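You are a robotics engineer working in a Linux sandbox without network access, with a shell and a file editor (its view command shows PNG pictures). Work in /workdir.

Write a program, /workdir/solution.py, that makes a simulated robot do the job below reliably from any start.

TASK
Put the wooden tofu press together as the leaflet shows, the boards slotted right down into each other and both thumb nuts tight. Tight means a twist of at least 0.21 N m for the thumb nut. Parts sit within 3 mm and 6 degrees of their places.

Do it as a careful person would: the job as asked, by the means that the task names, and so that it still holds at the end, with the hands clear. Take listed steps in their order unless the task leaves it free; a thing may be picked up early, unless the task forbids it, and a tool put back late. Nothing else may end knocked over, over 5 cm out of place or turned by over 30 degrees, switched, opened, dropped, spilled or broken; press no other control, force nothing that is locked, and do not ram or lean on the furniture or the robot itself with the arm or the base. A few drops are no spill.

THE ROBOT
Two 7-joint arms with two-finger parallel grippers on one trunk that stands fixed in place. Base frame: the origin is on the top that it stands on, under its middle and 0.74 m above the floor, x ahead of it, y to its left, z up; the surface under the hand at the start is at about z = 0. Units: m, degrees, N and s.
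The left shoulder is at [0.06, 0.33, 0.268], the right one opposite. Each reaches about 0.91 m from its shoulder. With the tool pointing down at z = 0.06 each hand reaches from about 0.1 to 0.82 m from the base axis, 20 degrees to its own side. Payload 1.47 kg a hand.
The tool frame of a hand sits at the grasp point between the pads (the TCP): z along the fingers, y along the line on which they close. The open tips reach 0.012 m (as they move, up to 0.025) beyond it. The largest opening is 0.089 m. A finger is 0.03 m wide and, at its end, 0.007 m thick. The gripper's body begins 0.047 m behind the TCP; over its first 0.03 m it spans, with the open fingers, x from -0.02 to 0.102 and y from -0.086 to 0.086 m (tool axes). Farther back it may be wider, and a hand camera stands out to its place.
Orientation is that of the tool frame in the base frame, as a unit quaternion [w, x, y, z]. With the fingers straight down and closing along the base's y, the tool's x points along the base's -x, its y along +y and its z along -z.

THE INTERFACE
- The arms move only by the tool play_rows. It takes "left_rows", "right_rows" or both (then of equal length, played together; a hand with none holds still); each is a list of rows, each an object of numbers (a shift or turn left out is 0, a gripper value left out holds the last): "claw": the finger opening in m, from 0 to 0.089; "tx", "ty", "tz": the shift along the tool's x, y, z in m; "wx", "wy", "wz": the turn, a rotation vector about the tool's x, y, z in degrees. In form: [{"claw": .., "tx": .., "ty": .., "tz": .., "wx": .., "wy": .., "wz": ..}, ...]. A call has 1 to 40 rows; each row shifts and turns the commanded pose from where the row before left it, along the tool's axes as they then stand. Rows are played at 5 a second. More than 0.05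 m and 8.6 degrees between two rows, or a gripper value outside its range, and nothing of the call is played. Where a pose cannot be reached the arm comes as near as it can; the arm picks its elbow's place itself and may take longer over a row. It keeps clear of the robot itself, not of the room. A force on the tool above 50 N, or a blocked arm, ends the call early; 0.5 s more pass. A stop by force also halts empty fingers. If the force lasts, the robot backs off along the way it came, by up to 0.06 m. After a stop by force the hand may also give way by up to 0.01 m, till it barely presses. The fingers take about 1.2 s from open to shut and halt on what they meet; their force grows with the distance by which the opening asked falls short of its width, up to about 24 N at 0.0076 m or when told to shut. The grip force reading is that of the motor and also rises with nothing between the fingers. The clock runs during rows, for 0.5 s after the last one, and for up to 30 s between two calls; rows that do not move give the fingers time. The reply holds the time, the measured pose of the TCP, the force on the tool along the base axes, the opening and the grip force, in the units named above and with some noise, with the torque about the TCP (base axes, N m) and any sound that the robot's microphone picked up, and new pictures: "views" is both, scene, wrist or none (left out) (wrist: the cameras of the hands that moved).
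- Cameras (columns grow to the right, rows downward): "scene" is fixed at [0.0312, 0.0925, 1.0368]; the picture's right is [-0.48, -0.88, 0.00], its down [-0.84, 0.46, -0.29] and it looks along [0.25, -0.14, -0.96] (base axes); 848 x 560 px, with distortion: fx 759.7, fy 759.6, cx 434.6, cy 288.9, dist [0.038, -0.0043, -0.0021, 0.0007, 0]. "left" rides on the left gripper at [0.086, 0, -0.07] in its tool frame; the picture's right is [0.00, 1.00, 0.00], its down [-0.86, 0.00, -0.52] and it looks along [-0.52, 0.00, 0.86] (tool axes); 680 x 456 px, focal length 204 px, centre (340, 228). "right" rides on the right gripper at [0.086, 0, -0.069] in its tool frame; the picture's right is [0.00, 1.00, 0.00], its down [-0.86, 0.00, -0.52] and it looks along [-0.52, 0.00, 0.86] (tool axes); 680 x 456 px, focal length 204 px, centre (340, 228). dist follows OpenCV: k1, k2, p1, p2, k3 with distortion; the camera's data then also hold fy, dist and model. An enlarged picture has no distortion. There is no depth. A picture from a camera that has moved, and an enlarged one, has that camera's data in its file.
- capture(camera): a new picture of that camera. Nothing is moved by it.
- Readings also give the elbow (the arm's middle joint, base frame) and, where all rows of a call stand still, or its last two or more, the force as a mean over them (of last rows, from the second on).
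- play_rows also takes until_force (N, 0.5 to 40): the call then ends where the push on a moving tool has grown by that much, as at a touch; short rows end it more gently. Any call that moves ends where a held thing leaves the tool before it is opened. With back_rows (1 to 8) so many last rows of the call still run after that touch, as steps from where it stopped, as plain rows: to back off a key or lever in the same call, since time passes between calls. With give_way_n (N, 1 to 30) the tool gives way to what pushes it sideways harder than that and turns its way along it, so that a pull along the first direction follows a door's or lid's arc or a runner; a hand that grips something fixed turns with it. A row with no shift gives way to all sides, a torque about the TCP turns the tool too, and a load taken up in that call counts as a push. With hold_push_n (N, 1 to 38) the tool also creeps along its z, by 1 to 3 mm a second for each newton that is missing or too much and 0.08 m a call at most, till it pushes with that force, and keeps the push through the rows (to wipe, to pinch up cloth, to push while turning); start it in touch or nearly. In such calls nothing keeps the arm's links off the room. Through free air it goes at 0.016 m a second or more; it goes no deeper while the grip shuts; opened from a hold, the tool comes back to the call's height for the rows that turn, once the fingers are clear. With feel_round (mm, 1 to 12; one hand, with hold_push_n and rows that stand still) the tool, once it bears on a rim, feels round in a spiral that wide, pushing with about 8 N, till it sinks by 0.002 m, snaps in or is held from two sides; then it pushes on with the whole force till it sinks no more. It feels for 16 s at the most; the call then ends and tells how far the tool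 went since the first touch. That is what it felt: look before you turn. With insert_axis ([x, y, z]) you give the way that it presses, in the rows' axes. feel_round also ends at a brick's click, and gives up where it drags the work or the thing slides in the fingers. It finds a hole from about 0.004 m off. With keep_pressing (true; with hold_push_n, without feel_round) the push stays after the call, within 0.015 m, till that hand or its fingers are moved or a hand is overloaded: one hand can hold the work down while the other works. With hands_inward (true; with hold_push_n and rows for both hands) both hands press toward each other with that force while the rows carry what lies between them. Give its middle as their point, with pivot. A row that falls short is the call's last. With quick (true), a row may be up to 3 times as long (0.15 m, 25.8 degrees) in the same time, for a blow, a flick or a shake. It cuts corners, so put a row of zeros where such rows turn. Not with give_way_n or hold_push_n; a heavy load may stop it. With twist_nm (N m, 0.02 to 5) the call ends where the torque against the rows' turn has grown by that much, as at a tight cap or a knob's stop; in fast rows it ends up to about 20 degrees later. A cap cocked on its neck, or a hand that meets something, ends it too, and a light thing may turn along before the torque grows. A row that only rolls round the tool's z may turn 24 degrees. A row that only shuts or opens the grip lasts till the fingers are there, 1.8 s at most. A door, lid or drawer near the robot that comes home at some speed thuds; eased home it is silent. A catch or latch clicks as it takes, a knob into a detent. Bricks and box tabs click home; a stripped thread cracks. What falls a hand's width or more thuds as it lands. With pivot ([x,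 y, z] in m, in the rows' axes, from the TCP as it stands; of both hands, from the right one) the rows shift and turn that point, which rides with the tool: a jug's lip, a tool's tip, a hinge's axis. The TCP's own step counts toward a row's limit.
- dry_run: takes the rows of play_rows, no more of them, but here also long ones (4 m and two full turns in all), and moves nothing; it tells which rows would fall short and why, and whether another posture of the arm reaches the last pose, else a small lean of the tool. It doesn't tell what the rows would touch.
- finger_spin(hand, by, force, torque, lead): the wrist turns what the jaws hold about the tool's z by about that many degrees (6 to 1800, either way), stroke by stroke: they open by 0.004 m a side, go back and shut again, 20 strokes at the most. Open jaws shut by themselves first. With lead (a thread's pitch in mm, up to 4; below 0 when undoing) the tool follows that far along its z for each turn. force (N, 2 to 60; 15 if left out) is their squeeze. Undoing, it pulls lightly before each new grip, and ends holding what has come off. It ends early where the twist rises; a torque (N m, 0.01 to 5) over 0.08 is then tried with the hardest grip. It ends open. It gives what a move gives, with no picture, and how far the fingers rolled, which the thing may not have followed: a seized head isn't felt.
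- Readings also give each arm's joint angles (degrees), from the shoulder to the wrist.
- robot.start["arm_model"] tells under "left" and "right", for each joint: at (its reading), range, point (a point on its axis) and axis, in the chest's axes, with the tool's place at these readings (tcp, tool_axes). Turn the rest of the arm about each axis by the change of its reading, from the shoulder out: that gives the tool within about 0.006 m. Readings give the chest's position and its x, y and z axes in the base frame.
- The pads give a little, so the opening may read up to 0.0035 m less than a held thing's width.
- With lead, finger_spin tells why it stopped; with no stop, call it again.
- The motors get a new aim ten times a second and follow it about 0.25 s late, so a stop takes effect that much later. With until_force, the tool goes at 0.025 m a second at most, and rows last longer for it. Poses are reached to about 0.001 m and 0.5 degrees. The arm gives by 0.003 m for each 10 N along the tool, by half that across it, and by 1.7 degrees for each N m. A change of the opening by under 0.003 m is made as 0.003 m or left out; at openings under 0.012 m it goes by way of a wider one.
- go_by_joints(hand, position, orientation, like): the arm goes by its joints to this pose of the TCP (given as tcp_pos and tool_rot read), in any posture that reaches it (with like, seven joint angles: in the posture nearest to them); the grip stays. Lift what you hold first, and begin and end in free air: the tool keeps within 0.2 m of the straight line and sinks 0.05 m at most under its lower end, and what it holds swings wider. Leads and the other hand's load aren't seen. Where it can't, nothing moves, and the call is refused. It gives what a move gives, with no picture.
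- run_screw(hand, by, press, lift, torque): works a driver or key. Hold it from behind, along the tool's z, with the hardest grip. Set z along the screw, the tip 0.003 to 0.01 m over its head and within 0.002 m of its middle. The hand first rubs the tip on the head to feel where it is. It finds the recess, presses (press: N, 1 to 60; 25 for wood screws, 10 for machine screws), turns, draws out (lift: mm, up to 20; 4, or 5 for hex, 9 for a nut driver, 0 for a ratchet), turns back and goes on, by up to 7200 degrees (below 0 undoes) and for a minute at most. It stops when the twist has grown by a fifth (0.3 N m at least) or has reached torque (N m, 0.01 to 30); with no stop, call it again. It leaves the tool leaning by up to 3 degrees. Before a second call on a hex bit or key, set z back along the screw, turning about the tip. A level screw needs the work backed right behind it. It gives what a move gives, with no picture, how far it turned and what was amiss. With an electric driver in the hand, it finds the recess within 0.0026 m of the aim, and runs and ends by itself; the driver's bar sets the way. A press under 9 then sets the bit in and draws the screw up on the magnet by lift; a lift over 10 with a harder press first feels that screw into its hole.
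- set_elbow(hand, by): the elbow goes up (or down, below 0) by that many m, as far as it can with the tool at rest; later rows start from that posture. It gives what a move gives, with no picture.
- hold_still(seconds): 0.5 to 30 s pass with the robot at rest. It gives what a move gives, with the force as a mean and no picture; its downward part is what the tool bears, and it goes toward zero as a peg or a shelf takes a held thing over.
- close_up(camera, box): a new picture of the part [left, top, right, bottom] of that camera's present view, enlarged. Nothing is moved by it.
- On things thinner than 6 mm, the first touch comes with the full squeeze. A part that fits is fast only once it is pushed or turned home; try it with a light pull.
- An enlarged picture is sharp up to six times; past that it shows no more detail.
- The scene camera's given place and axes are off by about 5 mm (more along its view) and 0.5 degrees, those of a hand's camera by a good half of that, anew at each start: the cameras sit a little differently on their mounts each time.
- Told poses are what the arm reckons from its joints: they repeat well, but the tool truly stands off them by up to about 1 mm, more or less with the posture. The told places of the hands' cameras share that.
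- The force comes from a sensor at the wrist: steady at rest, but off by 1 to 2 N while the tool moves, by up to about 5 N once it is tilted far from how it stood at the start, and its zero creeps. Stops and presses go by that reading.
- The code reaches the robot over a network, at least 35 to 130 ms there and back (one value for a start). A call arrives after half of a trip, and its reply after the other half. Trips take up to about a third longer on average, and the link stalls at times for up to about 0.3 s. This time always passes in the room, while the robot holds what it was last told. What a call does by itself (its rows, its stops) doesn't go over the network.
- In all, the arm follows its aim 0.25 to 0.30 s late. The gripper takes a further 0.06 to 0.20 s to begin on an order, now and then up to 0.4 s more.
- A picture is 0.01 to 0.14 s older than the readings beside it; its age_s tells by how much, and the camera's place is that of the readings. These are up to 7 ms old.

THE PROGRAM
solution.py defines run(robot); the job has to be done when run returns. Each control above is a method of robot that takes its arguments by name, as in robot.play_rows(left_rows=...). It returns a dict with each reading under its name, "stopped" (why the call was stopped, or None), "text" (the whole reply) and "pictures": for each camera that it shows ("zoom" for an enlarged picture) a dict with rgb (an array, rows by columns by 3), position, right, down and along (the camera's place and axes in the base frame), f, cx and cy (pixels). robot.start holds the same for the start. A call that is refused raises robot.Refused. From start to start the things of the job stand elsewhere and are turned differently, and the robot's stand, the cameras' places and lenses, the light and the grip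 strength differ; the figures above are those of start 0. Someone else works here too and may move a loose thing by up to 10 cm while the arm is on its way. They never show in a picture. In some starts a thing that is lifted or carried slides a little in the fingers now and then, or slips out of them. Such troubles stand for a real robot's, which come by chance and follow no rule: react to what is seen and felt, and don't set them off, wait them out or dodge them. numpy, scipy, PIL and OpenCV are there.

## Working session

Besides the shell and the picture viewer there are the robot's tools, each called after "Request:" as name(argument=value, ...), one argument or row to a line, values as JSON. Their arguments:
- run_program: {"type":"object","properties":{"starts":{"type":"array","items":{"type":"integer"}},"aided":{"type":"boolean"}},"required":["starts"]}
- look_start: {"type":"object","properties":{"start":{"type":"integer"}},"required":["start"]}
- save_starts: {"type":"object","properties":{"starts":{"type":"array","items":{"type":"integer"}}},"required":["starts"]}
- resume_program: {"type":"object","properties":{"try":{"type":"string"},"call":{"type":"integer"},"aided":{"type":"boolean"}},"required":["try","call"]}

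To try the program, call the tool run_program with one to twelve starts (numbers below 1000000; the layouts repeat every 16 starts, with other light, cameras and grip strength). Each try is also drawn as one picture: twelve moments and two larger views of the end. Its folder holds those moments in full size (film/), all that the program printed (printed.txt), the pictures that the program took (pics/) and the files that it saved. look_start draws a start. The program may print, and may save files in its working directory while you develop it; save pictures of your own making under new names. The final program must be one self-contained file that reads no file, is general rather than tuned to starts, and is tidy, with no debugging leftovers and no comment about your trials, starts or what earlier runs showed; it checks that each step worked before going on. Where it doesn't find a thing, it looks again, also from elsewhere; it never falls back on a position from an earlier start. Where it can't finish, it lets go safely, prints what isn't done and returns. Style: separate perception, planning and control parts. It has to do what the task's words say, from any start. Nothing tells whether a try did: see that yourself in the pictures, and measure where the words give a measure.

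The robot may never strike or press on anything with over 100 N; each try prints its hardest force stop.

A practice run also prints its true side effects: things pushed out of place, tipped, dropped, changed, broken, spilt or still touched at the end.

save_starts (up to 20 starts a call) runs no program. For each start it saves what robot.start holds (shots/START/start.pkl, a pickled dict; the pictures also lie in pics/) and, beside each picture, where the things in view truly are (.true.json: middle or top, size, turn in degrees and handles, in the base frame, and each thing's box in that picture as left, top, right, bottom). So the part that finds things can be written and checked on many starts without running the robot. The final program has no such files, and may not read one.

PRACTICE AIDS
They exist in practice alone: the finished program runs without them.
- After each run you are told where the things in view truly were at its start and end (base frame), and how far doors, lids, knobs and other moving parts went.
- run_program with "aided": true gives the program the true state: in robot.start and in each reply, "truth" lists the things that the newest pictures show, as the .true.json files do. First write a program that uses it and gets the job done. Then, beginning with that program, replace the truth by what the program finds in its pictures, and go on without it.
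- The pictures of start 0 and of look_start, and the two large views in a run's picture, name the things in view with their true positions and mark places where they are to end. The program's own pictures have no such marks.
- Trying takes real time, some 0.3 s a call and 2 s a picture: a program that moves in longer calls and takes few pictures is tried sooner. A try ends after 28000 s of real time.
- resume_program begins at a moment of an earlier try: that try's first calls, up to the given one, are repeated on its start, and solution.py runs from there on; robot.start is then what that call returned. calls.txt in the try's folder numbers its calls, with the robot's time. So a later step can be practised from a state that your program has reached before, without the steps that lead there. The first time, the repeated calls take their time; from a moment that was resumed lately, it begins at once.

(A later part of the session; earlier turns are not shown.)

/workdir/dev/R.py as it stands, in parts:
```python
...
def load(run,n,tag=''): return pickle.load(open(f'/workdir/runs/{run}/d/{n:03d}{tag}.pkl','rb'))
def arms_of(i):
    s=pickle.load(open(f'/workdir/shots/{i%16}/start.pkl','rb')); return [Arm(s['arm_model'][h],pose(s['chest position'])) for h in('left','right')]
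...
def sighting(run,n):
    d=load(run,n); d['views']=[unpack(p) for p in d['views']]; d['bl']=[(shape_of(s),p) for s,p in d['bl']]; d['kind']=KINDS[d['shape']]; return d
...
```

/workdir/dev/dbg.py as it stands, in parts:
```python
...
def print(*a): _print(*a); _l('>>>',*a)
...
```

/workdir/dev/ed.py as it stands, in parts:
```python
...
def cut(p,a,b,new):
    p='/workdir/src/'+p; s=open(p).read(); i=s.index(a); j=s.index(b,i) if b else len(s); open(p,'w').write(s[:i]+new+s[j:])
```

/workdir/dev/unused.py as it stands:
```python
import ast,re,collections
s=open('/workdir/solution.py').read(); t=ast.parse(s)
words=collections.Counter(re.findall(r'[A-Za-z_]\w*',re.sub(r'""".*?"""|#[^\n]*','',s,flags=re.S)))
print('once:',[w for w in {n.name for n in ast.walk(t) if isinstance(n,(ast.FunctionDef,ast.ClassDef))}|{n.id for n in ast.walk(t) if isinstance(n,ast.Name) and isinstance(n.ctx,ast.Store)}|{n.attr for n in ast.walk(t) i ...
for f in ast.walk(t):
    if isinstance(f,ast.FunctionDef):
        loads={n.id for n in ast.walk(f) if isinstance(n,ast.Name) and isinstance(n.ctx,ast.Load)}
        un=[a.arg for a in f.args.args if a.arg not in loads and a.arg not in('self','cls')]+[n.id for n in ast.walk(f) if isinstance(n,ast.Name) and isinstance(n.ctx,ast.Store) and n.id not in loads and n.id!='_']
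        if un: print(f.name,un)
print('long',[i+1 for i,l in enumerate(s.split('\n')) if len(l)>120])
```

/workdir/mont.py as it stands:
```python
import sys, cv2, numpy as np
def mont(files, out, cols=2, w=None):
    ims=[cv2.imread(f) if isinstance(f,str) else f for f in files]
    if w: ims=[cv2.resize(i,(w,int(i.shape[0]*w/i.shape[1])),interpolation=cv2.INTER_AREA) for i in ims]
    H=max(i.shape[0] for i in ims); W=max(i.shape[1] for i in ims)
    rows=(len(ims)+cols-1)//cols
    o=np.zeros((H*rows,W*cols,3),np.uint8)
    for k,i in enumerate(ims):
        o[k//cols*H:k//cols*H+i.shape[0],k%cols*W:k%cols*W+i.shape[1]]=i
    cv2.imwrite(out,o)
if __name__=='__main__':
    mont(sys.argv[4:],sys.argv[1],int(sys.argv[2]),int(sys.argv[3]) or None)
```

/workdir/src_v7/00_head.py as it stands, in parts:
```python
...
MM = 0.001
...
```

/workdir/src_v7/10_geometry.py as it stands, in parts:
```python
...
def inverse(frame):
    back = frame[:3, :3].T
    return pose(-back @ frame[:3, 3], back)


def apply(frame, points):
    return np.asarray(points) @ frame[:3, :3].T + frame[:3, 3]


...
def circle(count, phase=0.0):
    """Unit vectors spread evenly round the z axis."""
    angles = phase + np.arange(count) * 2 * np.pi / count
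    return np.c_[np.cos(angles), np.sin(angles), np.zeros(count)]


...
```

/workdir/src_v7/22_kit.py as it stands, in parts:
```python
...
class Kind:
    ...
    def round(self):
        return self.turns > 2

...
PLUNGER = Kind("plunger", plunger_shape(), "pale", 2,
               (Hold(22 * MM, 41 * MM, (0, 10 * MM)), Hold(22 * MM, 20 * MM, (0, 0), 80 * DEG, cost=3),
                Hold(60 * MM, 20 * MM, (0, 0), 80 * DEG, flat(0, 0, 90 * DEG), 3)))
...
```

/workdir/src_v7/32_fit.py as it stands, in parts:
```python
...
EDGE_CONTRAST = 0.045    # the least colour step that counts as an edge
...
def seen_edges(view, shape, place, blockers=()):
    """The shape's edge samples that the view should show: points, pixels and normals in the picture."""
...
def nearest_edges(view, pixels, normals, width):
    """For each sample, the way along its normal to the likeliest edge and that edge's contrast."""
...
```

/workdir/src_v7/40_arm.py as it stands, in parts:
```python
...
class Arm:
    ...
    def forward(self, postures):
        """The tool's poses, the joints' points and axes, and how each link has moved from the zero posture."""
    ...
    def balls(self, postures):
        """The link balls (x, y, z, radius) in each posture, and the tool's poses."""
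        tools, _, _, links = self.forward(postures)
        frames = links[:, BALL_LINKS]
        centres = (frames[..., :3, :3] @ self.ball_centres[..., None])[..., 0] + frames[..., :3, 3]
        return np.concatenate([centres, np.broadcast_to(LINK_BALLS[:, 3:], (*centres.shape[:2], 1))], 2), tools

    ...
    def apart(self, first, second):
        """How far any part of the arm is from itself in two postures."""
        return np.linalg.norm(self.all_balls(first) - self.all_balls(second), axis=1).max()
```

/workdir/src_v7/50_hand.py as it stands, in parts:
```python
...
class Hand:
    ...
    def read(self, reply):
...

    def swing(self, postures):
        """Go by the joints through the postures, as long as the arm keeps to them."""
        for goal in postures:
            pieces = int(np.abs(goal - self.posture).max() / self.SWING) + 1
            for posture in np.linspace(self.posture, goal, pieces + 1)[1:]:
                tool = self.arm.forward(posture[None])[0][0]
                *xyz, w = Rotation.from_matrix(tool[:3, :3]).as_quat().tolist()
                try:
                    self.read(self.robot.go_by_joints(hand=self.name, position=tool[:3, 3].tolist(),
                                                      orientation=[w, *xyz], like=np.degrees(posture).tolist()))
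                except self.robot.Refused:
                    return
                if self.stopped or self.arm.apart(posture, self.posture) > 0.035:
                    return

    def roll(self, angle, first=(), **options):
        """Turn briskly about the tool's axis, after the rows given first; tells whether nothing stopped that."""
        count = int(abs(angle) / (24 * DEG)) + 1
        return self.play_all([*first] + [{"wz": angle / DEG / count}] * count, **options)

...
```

View /workdir/pics/a.png

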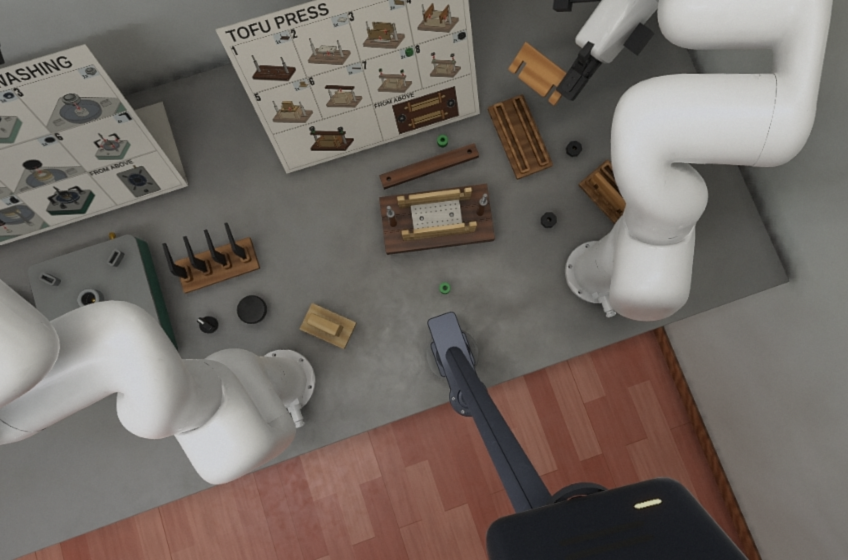

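```bash
cd /workdir; grep -n "walls" -B3 -A6 src/38_world.py | sed -n 1,70p; ls runs/049_start132/pics | head; cat > /tmp/t3.py <<'E'
exec(open('/workdir/dev/R.py').read())
import json,glob
np.set_printoptions(precision=0,suppress=True,linewidth=200)
c=json.load(open(sorted(glob.glob('/workdir/runs/049_start132/pics/*scene*.json'))[-1]))
for px in [(787,281),(740,165),(700,70)]:
    d=np.array(c['along'])+np.array(c['right'])*(px[0]-c['cx'])/c['f']+np.array(c['down'])*(px[1]-c['cy'])/c['f']; p=np.array(c['position']); print((p-d*p[2]/d[2])/MM)
L,R=arms_of(4); q0=np.array([61.7,16.3,-91.7,122,35.4,112.6,-64])
for g in [[71,6,-86,84,18,121,-32],[69,8,-87,93,22,119,-40],[67,5,-70,83,17,121,-31],[60,0,-71,124,23,106,-93],[61,7,-79,123,28,109,-81],[65,-12,-59,127,18,105,-64],[64,-2,-70,126,24,108,-64]]:
    qs=np.radians(np.linspace(q0,g,6)); b,t=R.balls(qs); print(g,(b[...,1]-b[...,3]).min(1)/MM,t[:,2,3]/MM)
E
python3 /tmp/t3.py
```

```text
8-@dataclass
9-class World:
10-    """What is known of the work place."""
11:    walls: Shape
12-    clutter: Shape                                  # things of no known shape
13-    base: Thing = None
14-    loose: list = field(default_factory=list)       # parts that wait to be built in
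15-    built: list = field(default_factory=list)       # parts on the base, with poses in its frame
16-    standing: list = field(default_factory=list)    # the racks and the leaflet
17-    misses: list = field(default_factory=list)      # places at which a part has been sought in vain
--
23-        clutter = Shape()
24-        clutter.block((-0.2, -1, 0), (0.7, 1, 0.14))
25-        clutter.block((0.47, -1, 0), (0.7, 1, 0.27))
26:        return cls(walls_shape(max(0.55, max(free_ys) + 0.15), min(-0.48, min(free_ys) - 0.15)), clutter)
27-
28-    @property
29-    def steps_left(self):
30-        return STEPS[len(self.built):]
31-
32-    def step_for(self, kind):
--
68-
69-    def solids(self, without=None):
70-        """All that the robot has to keep off, except the table."""
71:        return self.seen_solids(without) + [(self.clutter, np.eye(4)), (self.walls, np.eye(4))]
72-
73-
74-class Survey:
75-    """Takes stock of the table from far views: wide ones, and sharper ones of the work area."""
76-
77-    LEAST_MERIT = 0.17
--
174-            self.strays(world, kind, wanted.count(kind), guesses, hints + guesses)
175-        if world.guessed:
176-            ys = [thing.pose[1, 3] for thing in world.loose + world.standing + [base]]
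177:            world.walls, world.guessed = walls_shape(max(0.55, max(ys) + 0.2), min(-0.48, min(ys) - 0.2)), False
178-        world.clutter = find_clutter([view.without(world.seen_solids(), grow=15 * MM) for view in self.wide])
179-        return True
180-
181-
182-def fit_part(views, kind, guess, sigma, pivot, blockers):
183-    """Like fit_edges; a round part's turn is left alone, except that a nut's lobes are tried at three turns."""
193_scene.json
193_scene.png
194_left.json
194_left.png
195_right.json
195_right.png
[ -85. -684.    0.]
[ 171. -695.    0.]
[ 394. -701.    0.]
[71, 6, -86, 84, 18, 121, -32] [-558. -547. -533. -518. -502. -488.] [240. 272. 305. 341. 379. 419.]
[69, 8, -87, 93, 22, 119, -40] [-558. -550. -539. -528. -516. -504.] [240. 264. 289. 316. 344. 373.]
[67, 5, -70, 83, 17, 121, -31] [-558. -535. -507. -476. -445. -418.] [240. 269. 301. 336. 375. 417.]
[60, 0, -71, 124, 23, 106, -93] [-558. -548. -537. -524. -510. -495.] [240. 236. 234. 233. 233. 234.]
[61, 7, -79, 123, 28, 109, -81] [-558. -552. -544. -536. -528. -519.] [240. 238. 236. 234. 233. 233.]
[65, -12, -59, 127, 18, 105, -64] [-558. -536. -509. -479. -471. -486.] [240. 237. 237. 241. 247. 255.]
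[64, -2, -70, 126, 24, 108, -64] [-558. -543. -527. -508. -488. -467.] [240. 237. 236. 236. 237. 240.]
```

```bash
cd /workdir; python3 - <<'E'
exec(open('/workdir/dev/ed.py').read())
cut('50_hand.py','    def swing(self, postures):','    def roll(self','''    def swing_to(self, posture, halvings=3):
        """One move by the joints, or two halves if it is refused; tells whether the arm has kept to it."""
        tool = self.arm.forward(posture[None])[0][0]
        *xyz, w = Rotation.from_matrix(tool[:3, :3]).as_quat().tolist()
        try:
            self.read(self.robot.go_by_joints(hand=self.name, position=tool[:3, 3].tolist(),
                                              orientation=[w, *xyz], like=np.degrees(posture).tolist()))
        except self.robot.Refused:
            halves = (self.posture + posture) / 2, posture
            return halvings > 0 and all(self.swing_to(half, halvings - 1) for half in halves)
        return not self.stopped and self.arm.apart(posture, self.posture) < 0.035

    def swing(self, postures):
        """Go by the joints through the postures, as long as the arm keeps to them."""
        for goal in postures:
            pieces = int(np.abs(goal - self.posture).max() / self.SWING) + 1
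            if not all(map(self.swing_to, np.linspace(self.posture, goal, pieces + 1)[1:])):
                return

''')
E
grep -n "def swing" -A28 src/50_hand.py | tail -14; python3 dev/build.py dev/dbg.py; python3 dev/unused.py
```

```text
156-
157-    def mean_twist(self, count):
158-        """The torque with which the tool turns something about its axis, as a mean of readings at rest."""
159-        twists = []
160-        for _ in range(count):
161-            self.play([{}])
162-            twists.append(self.twist)
163-        return np.mean(twists)
164-
165-    def viewed(self, picture):
166-        """The picture as a view; its axes also tell the tool's turn more finely than the readings do."""
167-        self.tool = pose(self.tool[:3, 3], (told_frame(picture) @ inverse(self.told_mount))[:3, :3])
168-        return View(picture, self.camera)
169-
2878 lines
once: ['numpy', '__getattr__', '_err']
_after_read ['r']
_after_play ['r']
_after_slow ['s']
_after_survey ['wanted', 'hints']
long [2777, 2781, 2782, 2792, 2794, 2798, 2804, 2807, 2808, 2822, 2829, 2830, 2837, 2839, 2840, 2843, 2846, 2849, 2872, 2876, 2878]
```

Request:
run_program(
  starts=[139,141,142,143,148,152],
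)

```text
start 139: the program ran to its end; ended at 1140 s after 670 calls; force stops 0; side effects: none; picture: runs/052_start139/film.png
truly, at the start (base frame, m): tofu press base middle [0.262, -0.106, 0.067], turned -88.0 degrees; drain plate middle [0.227, 0.228, 0.006], turned -144.0 degrees; long side board middle [0.349, -0.259, 0.04], turned 178.0 degrees; short end board middle [0.208, -0.412, 0.035], turned -163.0 degrees; long side board middle [0.348, -0.301, 0.04], turned 178.0 degrees; short end board middle [0.22, -0.452, 0.035], turned -163.0 degrees; wooden plunger middle [0.437, 0.204, 0.029], turned -115.0 degrees; press bar middle [0.394, 0.013, 0.007], turned -101.0 degrees; rubber buffer middle [0.086, -0.036, 0.008], turned 28.0 degrees; rubber buffer middle [0.176, 0.052, 0.008], turned -35.0 degrees; thumb nut middle [0.018, -0.16, 0.009], turned 33.0 degrees; thumb nut middle [0.173, -0.265, 0.009], turned 114.0 degrees; leaflet middle [0.609, -0.007, 0.133], turned -89.0 degrees; long board rack middle [0.348, -0.28, 0.01], turned -92.0 degrees; iron pot prong middle [0.345, 0.325, 0.044], turned -180.0 degrees; short board rack middle [0.214, -0.432, 0.01], turned -73.0 degrees
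truly, at the end (base frame, m): tofu press base middle [0.265, -0.104, 0.067], turned -89.0 degrees; drain plate middle [0.265, -0.104, 0.029], turned 91.0 degrees; long side board middle [0.231, -0.105, 0.043], turned -89.0 degrees; short end board middle [0.264, -0.05, 0.048], turned -179.0 degrees; long side board middle [0.299, -0.104, 0.043], turned -89.0 degrees; short end board middle [0.266, -0.158, 0.048], turned -179.0 degrees; wooden plunger middle [0.266, -0.106, 0.064], turned -89.0 degrees; press bar middle [0.265, -0.103, 0.102], turned -90.0 degrees; rubber buffer middle [0.264, -0.016, 0.117], turned -45.0 degrees; rubber buffer middle [0.265, -0.192, 0.117], turned -104.0 degrees; thumb nut middle [0.266, -0.192, 0.134], turned 109.0 degrees; thumb nut middle [0.263, -0.016, 0.134], turned 40.0 degrees
The press is together.

start 141: the program ran to its end; ended at 1014 s after 591 calls; force stops 0; side effects: none; picture: runs/052_start141/film.png
truly, at the start (base frame, m): tofu press base middle [0.214, -0.041, 0.067], turned -94.0 degrees; drain plate middle [-0.042, 0.111, 0.006], turned 148.0 degrees; long side board middle [0.318, -0.206, 0.04], turned 173.0 degrees; short end board middle [0.27, -0.317, 0.035], turned 177.0 degrees; long side board middle [0.313, -0.247, 0.04], turned 173.0 degrees; short end board middle [0.268, -0.359, 0.035], turned 177.0 degrees; wooden plunger middle [0.325, 0.181, 0.029], turned 41.0 degrees; press bar middle [0.351, -0.042, 0.007], turned -114.0 degrees; rubber buffer middle [0.169, 0.108, 0.008], turned -94.0 degrees; rubber buffer middle [0.202, 0.271, 0.008], turned 87.0 degrees; thumb nut middle [0.112, -0.109, 0.009], turned 166.0 degrees; thumb nut middle [0.17, -0.205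, 0.009], turned -19.0 degrees; leaflet middle [0.543, -0.026, 0.133], turned -95.0 degrees; long board rack middle [0.315, -0.226, 0.01], turned -97.0 degrees; iron pot prong middle [0.295, 0.375, 0.044], turned -180.0 degrees; iron pot prong middle [0.295, 0.415, 0.044], turned -180.0 degrees
truly, at the end (base frame, m): tofu press base middle [0.215, -0.041, 0.067], turned -94.0 degrees; drain plate middle [0.216, -0.041, 0.029], turned 86.0 degrees; long side board middle [0.249, -0.044, 0.043], turned 86.0 degrees; short end board middle [0.219, 0.013, 0.048], turned 176.0 degrees; long side board middle [0.181, -0.039, 0.043], turned -94.0 degrees; short end board middle [0.211, -0.095, 0.048], turned 176.0 degrees; wooden plunger middle [0.217, -0.043, 0.064], turned 86.0 degrees; press bar middle [0.216, -0.04, 0.102], turned -94.0 degrees; rubber buffer middle [0.209, -0.129, 0.117], turned 140.0 degrees; rubber buffer middle [0.222, 0.046, 0.117], turned 146.0 degrees; thumb nut middle [0.208, -0.129, 0.134], turned -76.0 degrees; thumb nut middle [0.222, 0.047, 0.134], turned -142.0 degrees
The press is together.

start 142: the program ran to its end; ended at 1152 s after 660 calls; force stops 0; side effects: none; picture: runs/052_start142/film.png
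truly, at the start (base frame, m): tofu press base middle [0.255, -0.035, 0.067], turned -90.0 degrees; drain plate middle [0.113, 0.085, 0.006], turned -110.0 degrees; long side board middle [0.327, -0.207, 0.04], turned -172.0 degrees; short end board middle [0.338, -0.342, 0.035], turned -157.0 degrees; long side board middle [0.332, -0.249, 0.04], turned -172.0 degrees; short end board middle [0.354, -0.381, 0.035], turned -157.0 degrees; wooden plunger middle [0.406, 0.172, 0.029], turned -84.0 degrees; press bar middle [0.392, -0.005, 0.007], turned -108.0 degrees; rubber buffer middle [0.223, 0.2, 0.008], turned 175.0 degrees; rubber buffer middle [0.149, -0.022, 0.008], turned -129.0 degrees; thumb nut middle [0.132, -0.153, 0.009], turned -112.0 degrees; thumb nut middle [0.095, -0.249, 0.009], turned 70.0 degrees; leaflet middle [0.589, -0.016, 0.133], turned -98.0 degrees; long board rack middle [0.33, -0.228, 0.01], turned -82.0 degrees; short board rack middle [0.346, -0.362, 0.01], turned -67.0 degrees; iron pot prong middle [0.345, 0.375, 0.044], turned -180.0 degrees
truly, at the end (base frame, m): tofu press base middle [0.255, -0.034, 0.067], turned -89.0 degrees; drain plate middle [0.255, -0.034, 0.029], turned -89.0 degrees; long side board middle [0.289, -0.034, 0.043], turned 91.0 degrees; short end board middle [0.254, 0.019, 0.048], turned 1.0 degrees; long side board middle [0.221, -0.035, 0.043], turned -89.0 degrees; short end board middle [0.256, -0.089, 0.048], turned -179.0 degrees; wooden plunger middle [0.256, -0.036, 0.064], turned -89.0 degrees; press bar middle [0.256, -0.034, 0.102], turned -89.0 degrees; rubber buffer middle [0.254, 0.053, 0.117], turned -98.0 degrees; rubber buffer middle [0.257, -0.123, 0.117], turned 119.0 degrees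; thumb nut middle [0.256, -0.122, 0.134], turned -26.0 degrees; thumb nut middle [0.254, 0.054, 0.134], turned -97.0 degrees
Setback: the plunger is not where it was.
The press is together.

start 143: the program ran to its end; ended at 1284 s after 729 calls; force stops 0; side effects: none; picture: runs/052_start143/film.png
truly, at the start (base frame, m): tofu press base middle [0.261, -0.207, 0.067], turned -87.0 degrees; drain plate middle [0.148, 0.08, 0.006], turned -139.0 degrees; long side board middle [0.364, -0.389, 0.04], turned -179.0 degrees; short end board middle [0.411, -0.528, 0.035], turned -163.0 degrees; long side board middle [0.365, -0.431, 0.04], turned -179.0 degrees; short end board middle [0.424, -0.568, 0.035], turned -163.0 degrees; wooden plunger middle [0.405, 0.018, 0.029], turned -121.0 degrees; press bar middle [0.381, -0.236, 0.007], turned -92.0 degrees; rubber buffer middle [0.168, -0.262, 0.008], turned 99.0 degrees; rubber buffer middle [0.457, -0.168, 0.008], turned 167.0 degrees; thumb nut middle [0.252, -0.519, 0.009], turned 64.0 degrees; leaflet middle [0.593, -0.227, 0.133], turned -88.0 degrees; short board rack middle [0.417, -0.548, 0.01], turned -73.0 degrees; iron pot prong middle [0.345, 0.175, 0.044], turned -180.0 degrees; long board rack middle [0.364, -0.41, 0.01], turned -89.0 degrees; iron pot prong middle [0.345, 0.215, 0.044], turned -180.0 degrees
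truly, at the end (base frame, m): tofu press base middle [0.258, -0.208, 0.067], turned -87.0 degrees; drain plate middle [0.257, -0.208, 0.029], turned 93.0 degrees; long side board middle [0.224, -0.209, 0.043], turned -87.0 degrees; short end board middle [0.261, -0.262, 0.048], turned 2.0 degrees; long side board middle [0.292, -0.206, 0.043], turned 93.0 degrees; short end board middle [0.255, -0.154, 0.048], turned 3.0 degrees; wooden plunger middle [0.258, -0.209, 0.064], turned -88.0 degrees; press bar middle [0.258, -0.207, 0.102], turned -88.0 degrees; rubber buffer middle [0.254, -0.12, 0.117], turned 77.0 degrees; rubber buffer middle [0.262, -0.295, 0.117], turned 12.0 degrees; thumb nut middle [0.254, -0.12, 0.134], turned -179.0 degrees; thumb nut middle [0.262, -0.296, 0.134], turned -113.0 degrees
Setback: the plunger is not where it was.
Setback: the plunger is not between the fingers.
The press is together.

start 148: the program ran to its end; ended at 1492 s after 771 calls; force stops 0; side effects: none; picture: runs/052_start148/film.png
truly, at the start (base frame, m): tofu press base middle [0.268, -0.062, 0.067], turned -102.0 degrees; drain plate middle [0.373, 0.162, 0.006], turned -34.0 degrees; long side board middle [0.378, -0.263, 0.04], turned -178.0 degrees; short end board middle [0.191, -0.402, 0.035], turned -159.0 degrees; long side board middle [0.379, -0.305, 0.04], turned -178.0 degrees; short end board middle [0.206, -0.441, 0.035], turned -159.0 degrees; wooden plunger middle [0.135, 0.213, 0.029], turned 47.0 degrees; press bar middle [0.38, -0.085, 0.007], turned -90.0 degrees; rubber buffer middle [0.422, -0.129, 0.008], turned 113.0 degrees; rubber buffer middle [0.129, -0.031, 0.008], turned 61.0 degrees; thumb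 nut middle [0.191, -0.275, 0.009], turned 71.0 degrees; thumb nut middle [0.314, -0.378, 0.009], turned 78.0 degrees; leaflet middle [0.554, -0.014, 0.133], turned -91.0 degrees; long board rack middle [0.379, -0.284, 0.01], turned -88.0 degrees; short board rack middle [0.199, -0.421, 0.01], turned -69.0 degrees; iron pot prong middle [0.345, 0.325, 0.044], turned -180.0 degrees
truly, at the end (base frame, m): tofu press base middle [0.269, -0.063, 0.067], turned -101.0 degrees; long side board middle [0.236, -0.057, 0.043], turned -101.0 degrees; short end board middle [0.26, -0.116, 0.048], turned -11.0 degrees; long side board middle [0.303, -0.07, 0.043], turned -101.0 degrees; short end board middle [0.28, -0.01, 0.048], turned 169.0 degrees; wooden plunger middle [0.27, -0.062, 0.064], turned -101.0 degrees; press bar middle [0.27, -0.063, 0.102], turned 79.0 degrees; rubber buffer middle [0.253, -0.15, 0.117], turned 66.0 degrees; rubber buffer middle [0.286, 0.023, 0.117], turned 31.0 degrees; thumb nut middle [0.285, 0.023, 0.134], turned -18.0 degrees; thumb nut middle [0.253, -0.15, 0.134], turned 52.0 degrees
Setback: the short board is not between the fingers.
Setback: the finger tips do not meet the short board.
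Setback: the thumb nut is not where it was.
The press is together.

start 152: the program ran to its end; ended at 1150 s after 664 calls; force stops 0; side effects: none; picture: runs/052_start152/film.png
truly, at the start (base frame, m): tofu press base middle [0.101, 0.163, 0.067], turned 163.0 degrees; drain plate middle [0.203, 0.327, 0.006], turned -117.0 degrees; long side board middle [0.344, -0.039, 0.04], turned 173.0 degrees; short end board middle [0.401, -0.175, 0.035], turned 150.0 degrees; long side board middle [0.338, -0.081, 0.04], turned 173.0 degrees; short end board middle [0.38, -0.211, 0.035], turned 150.0 degrees; wooden plunger middle [0.374, 0.374, 0.029], turned -111.0 degrees; press bar middle [0.351, 0.136, 0.007], turned -109.0 degrees; rubber buffer middle [0.435, 0.165, 0.008], turned -37.0 degrees; rubber buffer middle [0.262, 0.214, 0.008], turned 146.0 degrees; thumb nut middle [0.147, -0.099, 0.009], turned 5.0 degrees; thumb nut middle [0.096, -0.007, 0.009], turned 71.0 degrees; leaflet middle [0.587, 0.117, 0.133], turned -93.0 degrees; iron pot prong middle [0.345, 0.525, 0.044], turned -180.0 degrees; iron pot prong middle [0.345, 0.565, 0.044], turned -180.0 degrees; long board rack middle [0.341, -0.06, 0.01], turned -97.0 degrees
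truly, at the end (base frame, m): tofu press base middle [0.101, 0.162, 0.067], turned 162.0 degrees; drain plate middle [0.101, 0.163, 0.029], turned 162.0 degrees; long side board middle [0.112, 0.195, 0.043], turned -18.0 degrees; short end board middle [0.153, 0.146, 0.048], turned -108.0 degrees; long side board middle [0.09, 0.13, 0.043], turned -18.0 degrees; short end board middle [0.05, 0.18, 0.048], turned -108.0 degrees; wooden plunger middle [0.103, 0.162, 0.064], turned -19.0 degrees; press bar middle [0.101, 0.163, 0.102], turned -18.0 degrees; rubber buffer middle [0.184, 0.135, 0.117], turned 42.0 degrees; rubber buffer middle [0.018, 0.19, 0.117], turned 82.0 degrees; thumb nut middle [0.184, 0.135, 0.134], turned 2.0 degrees; thumb nut middle [0.017, 0.19, 0.134], turned -88.0 degrees
The press is together.
```

```bash
cd /workdir; python3 -c "
import json,glob
f=sorted(glob.glob('shots/0/pics/*scene.true.json'))[0]; d=json.load(open(f)); print([t for t in (d if isinstance(d,list) else d['things']) if 'plunger' in t['name']])"; for s in 139 141 142 143 148 152; do awk '/FIT plunger/{f=1} f&&/lowered|seated/{print} /TAKE press bar/{f=0}' runs/052_start$s/log.txt | cut -c1-110; done; grep -E "TAKE|FIT|SET DOWN|SLIDE|>>>|REFUSED" runs/052_start148/log.txt | cut -c1-150 | sed -n 7,26p; grep -c REFUSED runs/052*/log.txt; tail -1 runs/052_start141/calls.txt; sed -n 70,130p dev/dbg.py | grep -n "truth" | cut -c1-260
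```

```text
[{'name': 'wooden plunger', 'centre': [0.423, 0.221, 0.029], 'size': [0.097, 0.057, 0.058], 'yaw': -93.0, 'tilt': 0, 'foot_top_z': [0.0, 0.058], 'box': [173, 276, 254, 342]}]
 274  446.9   lowered -3: [ 0.04 -0.79  0.07 -0.06 -1.03  0.12] F [0.  0.5 0.4] op 22.1
 278  452.0   see#115 seated s0.95 w0.78 n290 [-1.3  -0.58 -0.34 -0.04  0.2   0.31] 
 231  403.2   lowered -3: [-0.67 -1.03  0.1  -0.09 -0.72 -0.14] F [0.7 0.6 0.1] op 21.9
 235  408.4   see#109 seated s0.93 w0.64 n280 [-1.08 -0.86 -0.12 -0.08  0.29 -0.08] 
 295  518.1   lowered -3: [ 0.36 -1.02  0.26  0.05 -0.9  -0.25] F [-0.4  0.   0.5] op 22.1
 299  523.6   see#115 seated s0.94 w0.79 n285 [-0.81 -0.77  0.16  0.03  0.3  -0.15] 
 326  563.0   lowered -3: [-0.16  0.09 -0.46  0.11 -1.02 -0.25] F [-0.5  0.3  6.2] op 21.9
 330  568.9   see#115 seated s0.95 w0.79 n267 [-1.03 -0.06 -0.83  0.08  0.43 -0.13] 
 383  824.4   lowered -3: [ 0.46  0.53  0.02 -0.01 -0.01  0.06] F [-0.4  0.1  1.7] op 22.1
 387  829.9   see#139 seated s0.96 w0.89 n260 [-1.04  0.66  0.02  0.14 -0.34  0.03] 
 258  459.9   lowered -3: [-0.34 -0.07  0.14 -0.04 -0.15 -0.18] F [-0.6  1.4  0. ] op 22.1
 262  465.2   see#109 seated s0.93 w0.87 n271 [-0.61 -0.23 -0.01 -0.03  0.06 -0.37] 
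 135  237.2 == TAKE short board right cost 4.1 [ 209.09 -442.69    9.93] tilt 0 grasp [-55.5   0. ]
 149  292.4 >>> Setback: the short board is not between the fingers.
 167  300.2 == TAKE short board right cost 0.9 [ 193.36 -403.07    9.92] tilt 0 grasp [  5.46 -30.  ]
 180  355.1 == SET DOWN short board [325. 150.   0.] tilt 0
 187  377.3 == TAKE short board right cost 2.0 [325. 150.   0.] tilt 0 grasp [-55.5   0. ]
 199  399.9 -- FIT short board
 231  452.1 == TAKE thumb nut right cost 0.4 [ 318.08 -376.5     0.  ] tilt 0 grasp [0. 0.]
 243  492.5 == SET DOWN thumb nut [325. 125.   0.] tilt 0
 249  516.0 == SLIDE short board right [ 296.98 -466.99    3.37] [ 15.48 -36.88   0.  ] cost -6.9
 256  564.1 >>> Setback: the finger tips do not meet the short board.
 273  572.4 == TAKE short board right cost 0.0 [ 300.99 -472.52    3.69] tilt 77 grasp [10.  0.]
 304  663.7 == SET DOWN short board [375. 225.   0.] tilt 0
 315  695.3 == TAKE short board right cost 2.0 [375. 225.   0.] tilt 0 grasp [-55.5   0. ]
 328  720.9 -- FIT short board
 357  767.4 == TAKE plunger right cost 1.5 [136.28 213.23  -0.04] tilt 0 grasp [ 14.51 -25.  ]
 369  800.9 -- FIT plunger
 388  832.5 == TAKE press bar right cost 0.2 [381.54 -86.6    0.02] tilt 0 grasp [0. 0.]
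 402  857.9 -- FIT press bar
 431  904.2 == TAKE buffer right cost 0.0 [ 421.58 -127.43    0.  ] tilt 0 grasp [0. 0.]
 444  931.3 -- FIT buffer
runs/052_start139/log.txt:0
runs/052_start141/log.txt:0
runs/052_start142/log.txt:0
runs/052_start143/log.txt:0
runs/052_start148/log.txt:0
runs/052_start152/log.txt:0
591 1013.7 s go_by_joints
15:    pickle.dump(dict(wide=[_pack(v) for v in s.wide],sharp=[_pack(v) for v in s.sharp],base=T([world.base]),built=T(world.built),wanted=[_name(k.shape) for k in wanted],hints=hints,loose=T(world.loose),standing=T(world.standing),truth=_S.get('truth')),open(
30:                if r.get('truth'): _S['truth']=r['truth']['things'] if isinstance(r['truth'],dict) else r['truth']
```

```bash
cd /workdir; for f in $(grep -l ERR runs/*/log.txt | tail -14); do echo $f $(awk '/TAKE plunger/{f=1} f&&/loose/{l=$0} f&&/ base /{b=$0} f&&/held0.5|held /{h=$0} f&&/seated/{s=$0} /TAKE press bar/{f=0} END{sub(/.*ERR/,"",l);sub(/.*ERR/,"",h);sub(/.*ERR/,"",b); sub(/.*n[0-9]+ /,"",s); print "loose",l,"held",h,"base",b,"seated",s}' $f) | cut -c1-220; done; python3 mont.py pics/a.png 1 1200 runs/052_start141/d/109_seated.jpg runs/052_start141/d/106_held0.5.jpg
```

```text
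runs/042_start89/log.txt loose [ 0.9 -0.4 -0.6] held [ 0.7 0.1 -0.4] base [-0. -0.1 1.2] seated [-0.61 -0.64 -0.4 0.1 0.31 -0.07] ERR [ 0.5 0.3 -0.6]
runs/042_start90/log.txt loose [ 0.9 0.3 -0.7] held [ 1.6 -0.2 -0.5] base [-0.7 1. 1.1] seated [-0.38 0.38 0.27 0.25 -0.57 0.13] ERR [0.6 0.3 0. ]
runs/042_start94/log.txt loose [ 0.6 0. -0.5] held [ 1.4 0.3 -0.3] base [ 0.2 -0.3 1.3] seated [-0.87 -0.78 -0.71 -0.2 0.19 0.15] ERR [ 1.4 0. -0.8]
runs/043_start0/log.txt loose held base seated
runs/043_start11/log.txt loose held base seated
runs/043_start2/log.txt loose [ 0.9 -0.9 -1.2] held [ 1.2 -0.9 -1.6] base seated
runs/043_start3/log.txt loose held base seated
runs/043_start6/log.txt loose held base seated
runs/043_start7/log.txt loose held base seated
runs/044_start11/log.txt loose held base seated
runs/044_start15/log.txt loose held base seated
runs/044_start23/log.txt loose held base seated
runs/044_start3/log.txt loose held base seated
runs/044_start7/log.txt loose held base seated[ WARN:0@0.017] global loadsave.cpp:275 findDecoder imread_('runs/052_start141/d/106_held0.5.jpg'): can't open/read file: check file path/integrity
Traceback (most recent call last):
  File "/workdir/mont.py", line 12, in <module>
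    mont(sys.argv[4:],sys.argv[1],int(sys.argv[2]),int(sys.argv[3]) or None)
    ~~~~^^^^^^^^^^^^^^^^^^^^^^^^^^^^^^^^^^^^^^^^^^^^^^^^^^^^^^^^^^^^^^^^^^^^
  File "/workdir/mont.py", line 4, in mont
    if w: ims=[cv2.resize(i,(w,int(i.shape[0]*w/i.shape[1])),interpolation=cv2.INTER_AREA) for i in ims]
                                   ^^^^^^^
AttributeError: 'NoneType' object has no attribute 'shape'
```

View /workdir/pics/a.png

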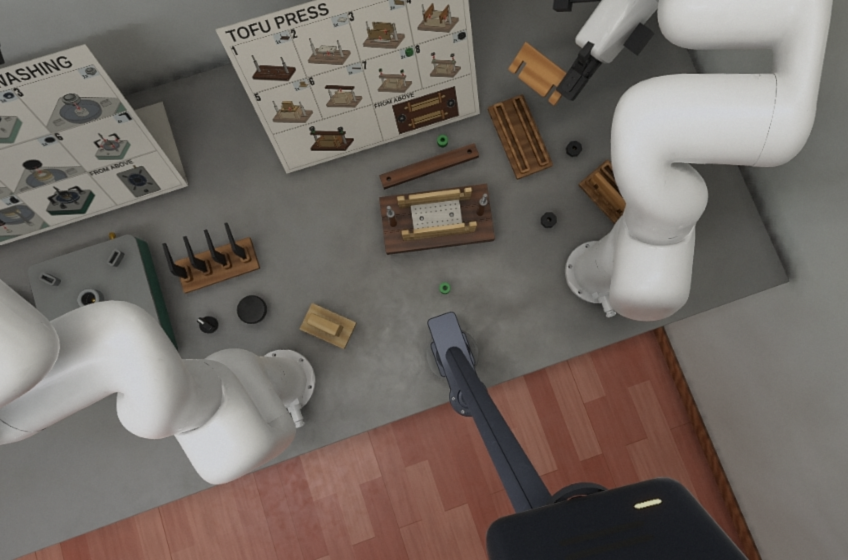

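```bash
cd /workdir; awk '/TAKE plunger/{f=1} f&&/see#/{print} /TAKE press bar/{f=0}' runs/042_start94/log.txt | cut -c1-130; cat > /tmp/t4.py <<'E'
exec(open('/workdir/dev/R.py').read())
import glob,re
run='042_start94'; L=open(f'/workdir/runs/{run}/log.txt').read(); L=L[L.index('TAKE plunger'):L.index('TAKE press bar')]
ns=[int(re.findall(r'see#(\d+) loose',L)[0]),int(re.findall(r'see#(\d+) loose',L)[-1]),int(re.findall(r'see#(\d+) held0',L)[-1]),int(re.findall(r'see#(\d+) seated',L)[-1])]
ims=[]
for n in ns:
    d=sighting(run,n); v=d['views'][-1]; im=np.clip(v.rgb[...,::-1],0,255).astype(np.uint8).copy()
    pts,pix,nrm=seen_edges(v,PLUNGER.shape,d['pose'],d['bl']); way,c=nearest_edges(v,pix,nrm,1.5)
    for p,w,k in zip(pix,way,c): cv2.circle(im,tuple(np.round(p*16).astype(int)),16,(0,255,0) if abs(w)<1.3 and k>EDGE_CONTRAST else (0,0,255),-1,cv2.LINE_AA,4)
    ims.append(im); print(n,apply(inverse(d['pose']),v.eye)/MM)
cv2.imwrite('/workdir/pics/a.png',np.vstack([np.hstack(ims[:2]),np.hstack(ims[2:])]))
E
python3 /tmp/t4.py
```

```text
 237  392.8   see#92 loose s0.93 w0.87 n231 [-0.22 -0.23 -0.51  0.    0.    0.03] ERR [ 0.8 -0.5 -1. ]
 240  398.4   see#93 loose s0.85 w0.80 n175 [-0.19  0.51  0.51  0.    0.    0.05] ERR [ 0.6  0.  -0.5]
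 245  405.0   see#94 held0.5 s0.82 w0.78 n137 [-0.21 -0.01  0.02  0.08 -0.04  0.11] ERR [ 0.4  0.3 -0.6]
 245  405.0   see#95 held6.0 s0.92 w0.89 n154 [-0.35  0.03 -0.53  0.05 -1.15  0.07] ERR [ 0.   0.3 -0.1]
 247  407.6   see#96 base s0.89 w0.81 n189 [ 0.71 -0.48  0.19 -0.02  0.01  0.01] ERR [ 0.8 -0.4  1.6]
 250  413.0   see#97 held0.5 s0.88 w0.82 n291 [-0.04  0.14 -0.3  -0.03 -0.04  0.05] ERR [ 0.6  0.7 -0.7]
 250  413.0   see#98 held6.0 s0.93 w0.92 n311 [ 0.04  0.11 -0.59 -0.07 -0.67  0.01] ERR [ 0.4  0.7 -0.4]
 250  413.0   see#99 base s0.87 w0.75 n335 [-0.54  0.2  -0.23 -0.01  0.    0.06] ERR [ 0.3 -0.2  1.4]
 254  417.1   see#100 held0.5 s0.92 w0.89 n307 [-0.09  0.02 -0.04  0.08 -0.06  0.1 ] ERR [ 0.2 -0.2 -0.6]
 254  417.1   see#101 held6.0 s0.97 w0.96 n326 [-0.18 -0.1  -0.12  0.11 -0.75  0.05] ERR [ 0.  -0.2 -0.2]
 254  417.1   see#102 base s0.86 w0.82 n338 [-0.28 -0.06 -0.42 -0.01 -0.   -0.  ] ERR [-0.  -0.3  1. ]
 258  426.4   see#103 held0.5 s0.91 w0.58 n156 [-0.48 -0.03 -0.21  0.11 -0.07  0.06] ERR [ 1.4  0.3 -0.3]
 258  426.4   see#104 held6.0 s0.99 w0.98 n168 [-0.76 -0.04 -0.16 -0.01 -1.03  0.02] ERR [ 1.2  0.3 -0.3]
 258  426.4   see#105 base s0.70 w0.65 n142 [ 0.11  0.3   0.08 -0.01 -0.01  0.05] ERR [0.1 0.  1. ]
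 262  431.1   see#106 base s0.87 w0.77 n407 [ 0.07 -0.33  0.23 -0.03  0.01 -0.07] ERR [ 0.2 -0.3  1.3]
 262  431.1   see#107 seated s0.97 w0.84 n292 [-0.87 -0.78 -0.71 -0.2   0.19  0.15] ERR [ 1.4  0.  -0.8]
92 [-81.992  -1.163 207.865]
93 [-81.777  -1.465 131.679]
103 [-82.208  -1.704 131.641]
107 [-82.624  -2.563 191.523]
```

View /workdir/pics/a.png

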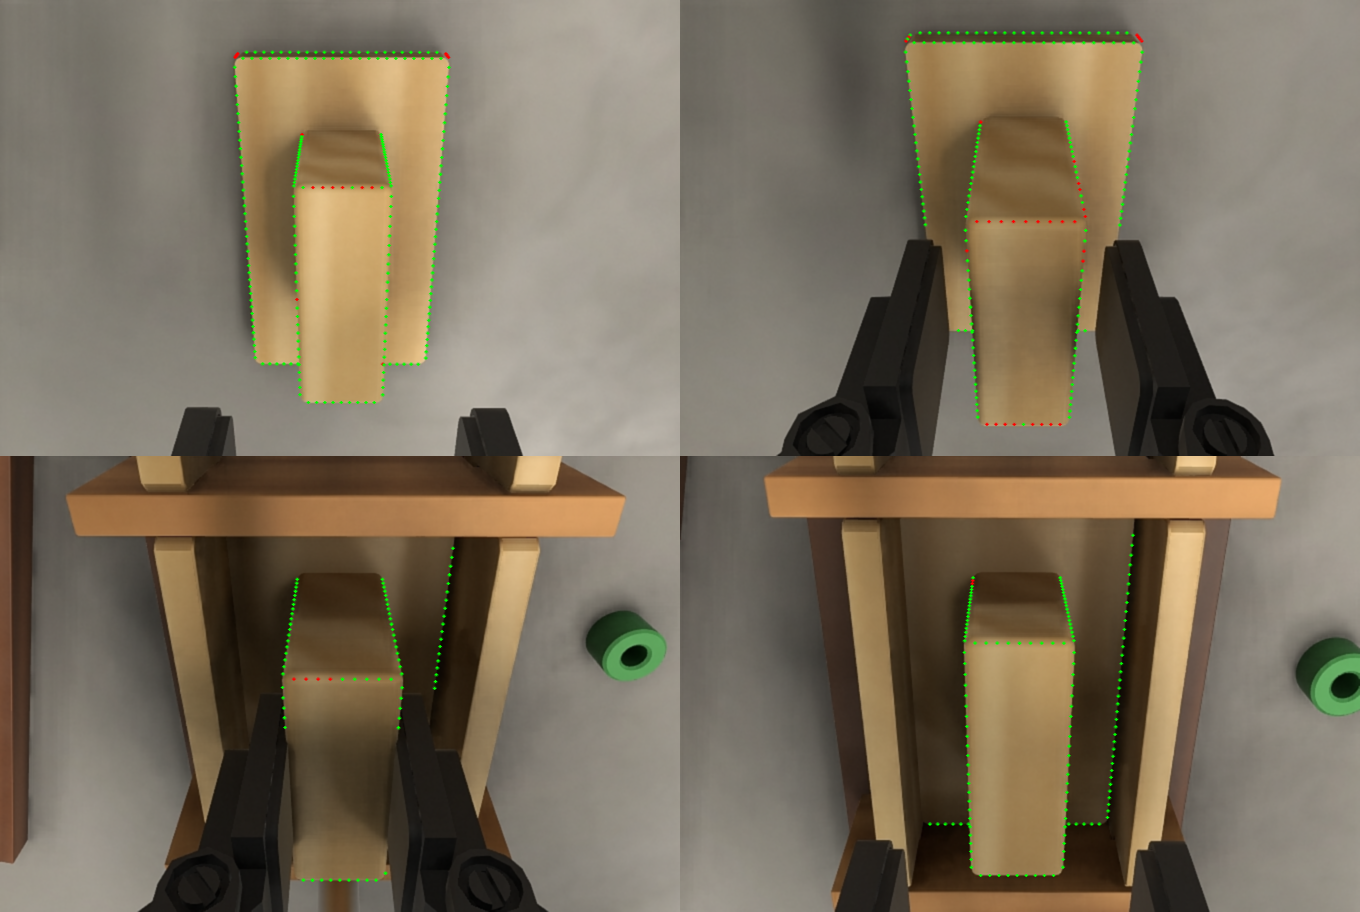

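```bash
cd /workdir; awk '/FIT plunger/{f=1} f{print} /TAKE press bar/{f=0}' runs/052_start141/log.txt | cut -c1-130; sed -n 224,233p runs/052_start141/calls.txt | tr '\n' ';'; cat > solution.py <<'E'
import numpy as np
from scipy.spatial.transform import Rotation as Ro
def run(robot):
    np.set_printoptions(precision=2,suppress=True,linewidth=200)
    s=robot.start; r=robot.hold_still(seconds=.5)
    h='left' if r['left_tcp_pos'][2]<r['right_tcp_pos'][2] else 'right'
    def P(r):
        w,*x=r[h+'_tool_rot']; return np.array(r[h+'_tcp_pos']),Ro.from_quat([*x,w])
    p0,R0=P(r)
    def show(tag,r):
        p,R=P(r); print(tag,R0.inv().apply(p-p0)*1e3,np.degrees((R0.inv()*R).as_rotvec()),r[h+'_force'],bool(r['stopped']))
    def down(mm,n,**k):
        t=R0.inv().apply([0,0,-mm*1e-3/n]); r=robot.play_rows(**{h+'_rows':[dict(tx=t[0],ty=t[1],tz=t[2])]*n+[{}]},**k); show(mm,r)
    down(15,10,until_force=8); down(15,10,until_force=8); down(9,6,until_force=8)
    for i in range(7): down(1,1,until_force=8)
    show('open',robot.play_rows(**{h+'_rows':[dict(claw=.036)]}))
E
```

```text
 215  377.2 -- FIT plunger
 218  381.1   see#98 base s0.83 w0.78 n183 [-0.52  0.32  0.25  0.   -0.02 -0.3 ] 
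 221  385.9   see#99 held0.5 s0.79 w0.76 n267 [-0.01  0.07 -0.18  0.03 -0.08  0.11] 
 221  385.9   see#100 held6.0 s0.83 w0.75 n278 [-0.16 -0.07 -0.13  0.05 -0.73  0.07] 
 221  385.9   see#101 base s0.86 w0.77 n314 [ 0.02 -0.29 -0.14 -0.01  0.04  0.06] 
 226  395.2   lined 42 [-0.13 -0.07 -0.02 -0.19 -0.19 -0.03]
 228  395.2   see#102 held0.5 s0.86 w0.85 n288 [-0.05  0.06 -0.04  0.03 -0.1   0.09] 
 228  395.2   see#103 held6.0 s0.92 w0.89 n307 [-0.22 -0.02 -0.06  0.01 -0.74  0.  ] 
 228  395.2   see#104 base s0.82 w0.67 n307 [-0.36  0.27 -0.22 -0.01  0.04 -0.04] 
 228  395.2   lined 42 [ 0.11 -0.27  0.07 -0.12 -0.05 -0.02]
 229  403.2   stop left row 32:  F [0.7 0.6 0.1] op 21.9 z 101.0
 231  403.2   see#105 held0.5 s0.90 w0.51 n153 [-0.3   0.05 -0.25  0.03 -0.02  0.07] 
 231  403.2   see#106 held6.0 s0.96 w0.90 n163 [-0.38 -0.02 -0.3  -0.01 -0.7   0.04] 
 231  403.2   see#107 base s0.64 w0.54 n121 [ 0.47 -0.07  0.16 -0.01  0.01  0.09] 
 231  403.2   lowered -3: [-0.67 -1.03  0.1  -0.09 -0.72 -0.14] F [0.7 0.6 0.1] op 21.9
 235  408.4   see#108 base s0.81 w0.77 n369 [-0.43  0.04  0.07 -0.    0.06 -0.1 ] 
 235  408.4   see#109 seated s0.93 w0.64 n280 [-1.08 -0.86 -0.12 -0.08  0.29 -0.08] 
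 238  415.5 == TAKE press bar right cost 0.0 [349.36 -43.8   -0.03] tilt 0 grasp [0. 0.]
224 391.9 s play_rows;225 393.6 s play_rows;226 395.2 s play_rows;227 395.3 s close_up;228 395.5 s close_up;229 403.2 s play_rows;230 403.3 s close_up;231 403.5 s close_up;232 405.2 s play_rows;233 408.4 s play_rows;
```

Request:
resume_program(
  try="052_start141",
  call=228,
)

```text
start 141: the program ran to its end; ended at 413 s after 12 calls; force stops 0; side effects: none; picture: runs/053_start141/film.png
truly, at the start (base frame, m): tofu press base middle [0.214, -0.041, 0.067], turned -94.0 degrees; drain plate middle [-0.042, 0.111, 0.006], turned 148.0 degrees; long side board middle [0.318, -0.206, 0.04], turned 173.0 degrees; short end board middle [0.27, -0.317, 0.035], turned 177.0 degrees; long side board middle [0.313, -0.247, 0.04], turned 173.0 degrees; short end board middle [0.268, -0.359, 0.035], turned 177.0 degrees; wooden plunger middle [0.325, 0.181, 0.029], turned 41.0 degrees; press bar middle [0.351, -0.042, 0.007], turned -114.0 degrees; rubber buffer middle [0.169, 0.108, 0.008], turned -94.0 degrees; rubber buffer middle [0.202, 0.271, 0.008], turned 87.0 degrees; thumb nut middle [0.112, -0.109, 0.009], turned 166.0 degrees; thumb nut middle [0.17, -0.205, 0.009], turned -19.0 degrees; leaflet middle [0.543, -0.026, 0.133], turned -95.0 degrees; long board rack middle [0.315, -0.226, 0.01], turned -97.0 degrees; iron pot prong middle [0.295, 0.375, 0.044], turned -180.0 degrees; iron pot prong middle [0.295, 0.415, 0.044], turned -180.0 degrees
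truly, at the end (base frame, m): tofu press base middle [0.214, -0.041, 0.067], turned -94.0 degrees; drain plate middle [0.215, -0.041, 0.029], turned 86.0 degrees; long side board middle [0.248, -0.043, 0.043], turned 86.0 degrees; short end board middle [0.217, 0.013, 0.048], turned 177.0 degrees; long side board middle [0.18, -0.039, 0.043], turned -94.0 degrees; short end board middle [0.211, -0.095, 0.048], turned 176.0 degrees; wooden plunger middle [0.215, -0.043, 0.064], turned 86.0 degrees; press bar middle [0.351, -0.042, 0.007], turned -114.0 degrees; rubber buffer middle [0.169, 0.108, 0.008], turned -94.0 degrees; rubber buffer middle [0.202, 0.271, 0.008], turned 87.0 degrees; thumb nut middle [0.112, -0.109, 0.009], turned 166.0 degrees; thumb nut middle [0.17, -0.205, 0.009], turned -19.0 degrees; long board rack middle [0.315, -0.226, 0.01], turned -97.0 degrees; short board rack middle [0.269, -0.338, 0.01], turned -93.0 degrees; leaflet middle [0.543, -0.026, 0.133], turned -95.0 degrees; iron pot prong middle [0.295, 0.375, 0.044], turned -180.0 degrees
15 [-0.19  0.16 15.5 ] [0. 0. 0.] [0.7, 0.1, -0.9] False
15 [ 0.22  0.27 30.  ] [0. 0. 0.] [0.7, 0.2, -0.8] False
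9 [-0.61 -0.15 39.  ] [0. 0. 0.] [0.5, 0.3, -0.9] False
1 [-0.6   0.05 40.3 ] [0. 0. 0.] [0.6, 0.1, -0.8] False
1 [-0.39  0.24 41.5 ] [0. 0. 0.] [0.7, 0.1, -0.7] False
1 [-0.3   0.14 42.1 ] [-0.08  0.08 -0.  ] [0.5, 0.0, -0.1] False
1 [-0.    0.02 42.1 ] [-0.24  0.09  0.08] [0.7, 0.0, 2.3] False
1 [ 0.39 -0.11 42.1 ] [-0.24  0.09  0.08] [0.2, 1.3, 4.8] False
1 [ 0.78 -0.33 42.1 ] [-0.24  0.09  0.08] [0.1, 2.0, 6.7] False
1 [ 0.78 -0.33 42.2 ] [-0.08  0.08  0.08] [0.5, 0.7, 8.0] False
open [ 0.49 -0.11 42.2 ] [-0.08  0.08 -0.  ] [0.6, 0.0, -0.3] False
```

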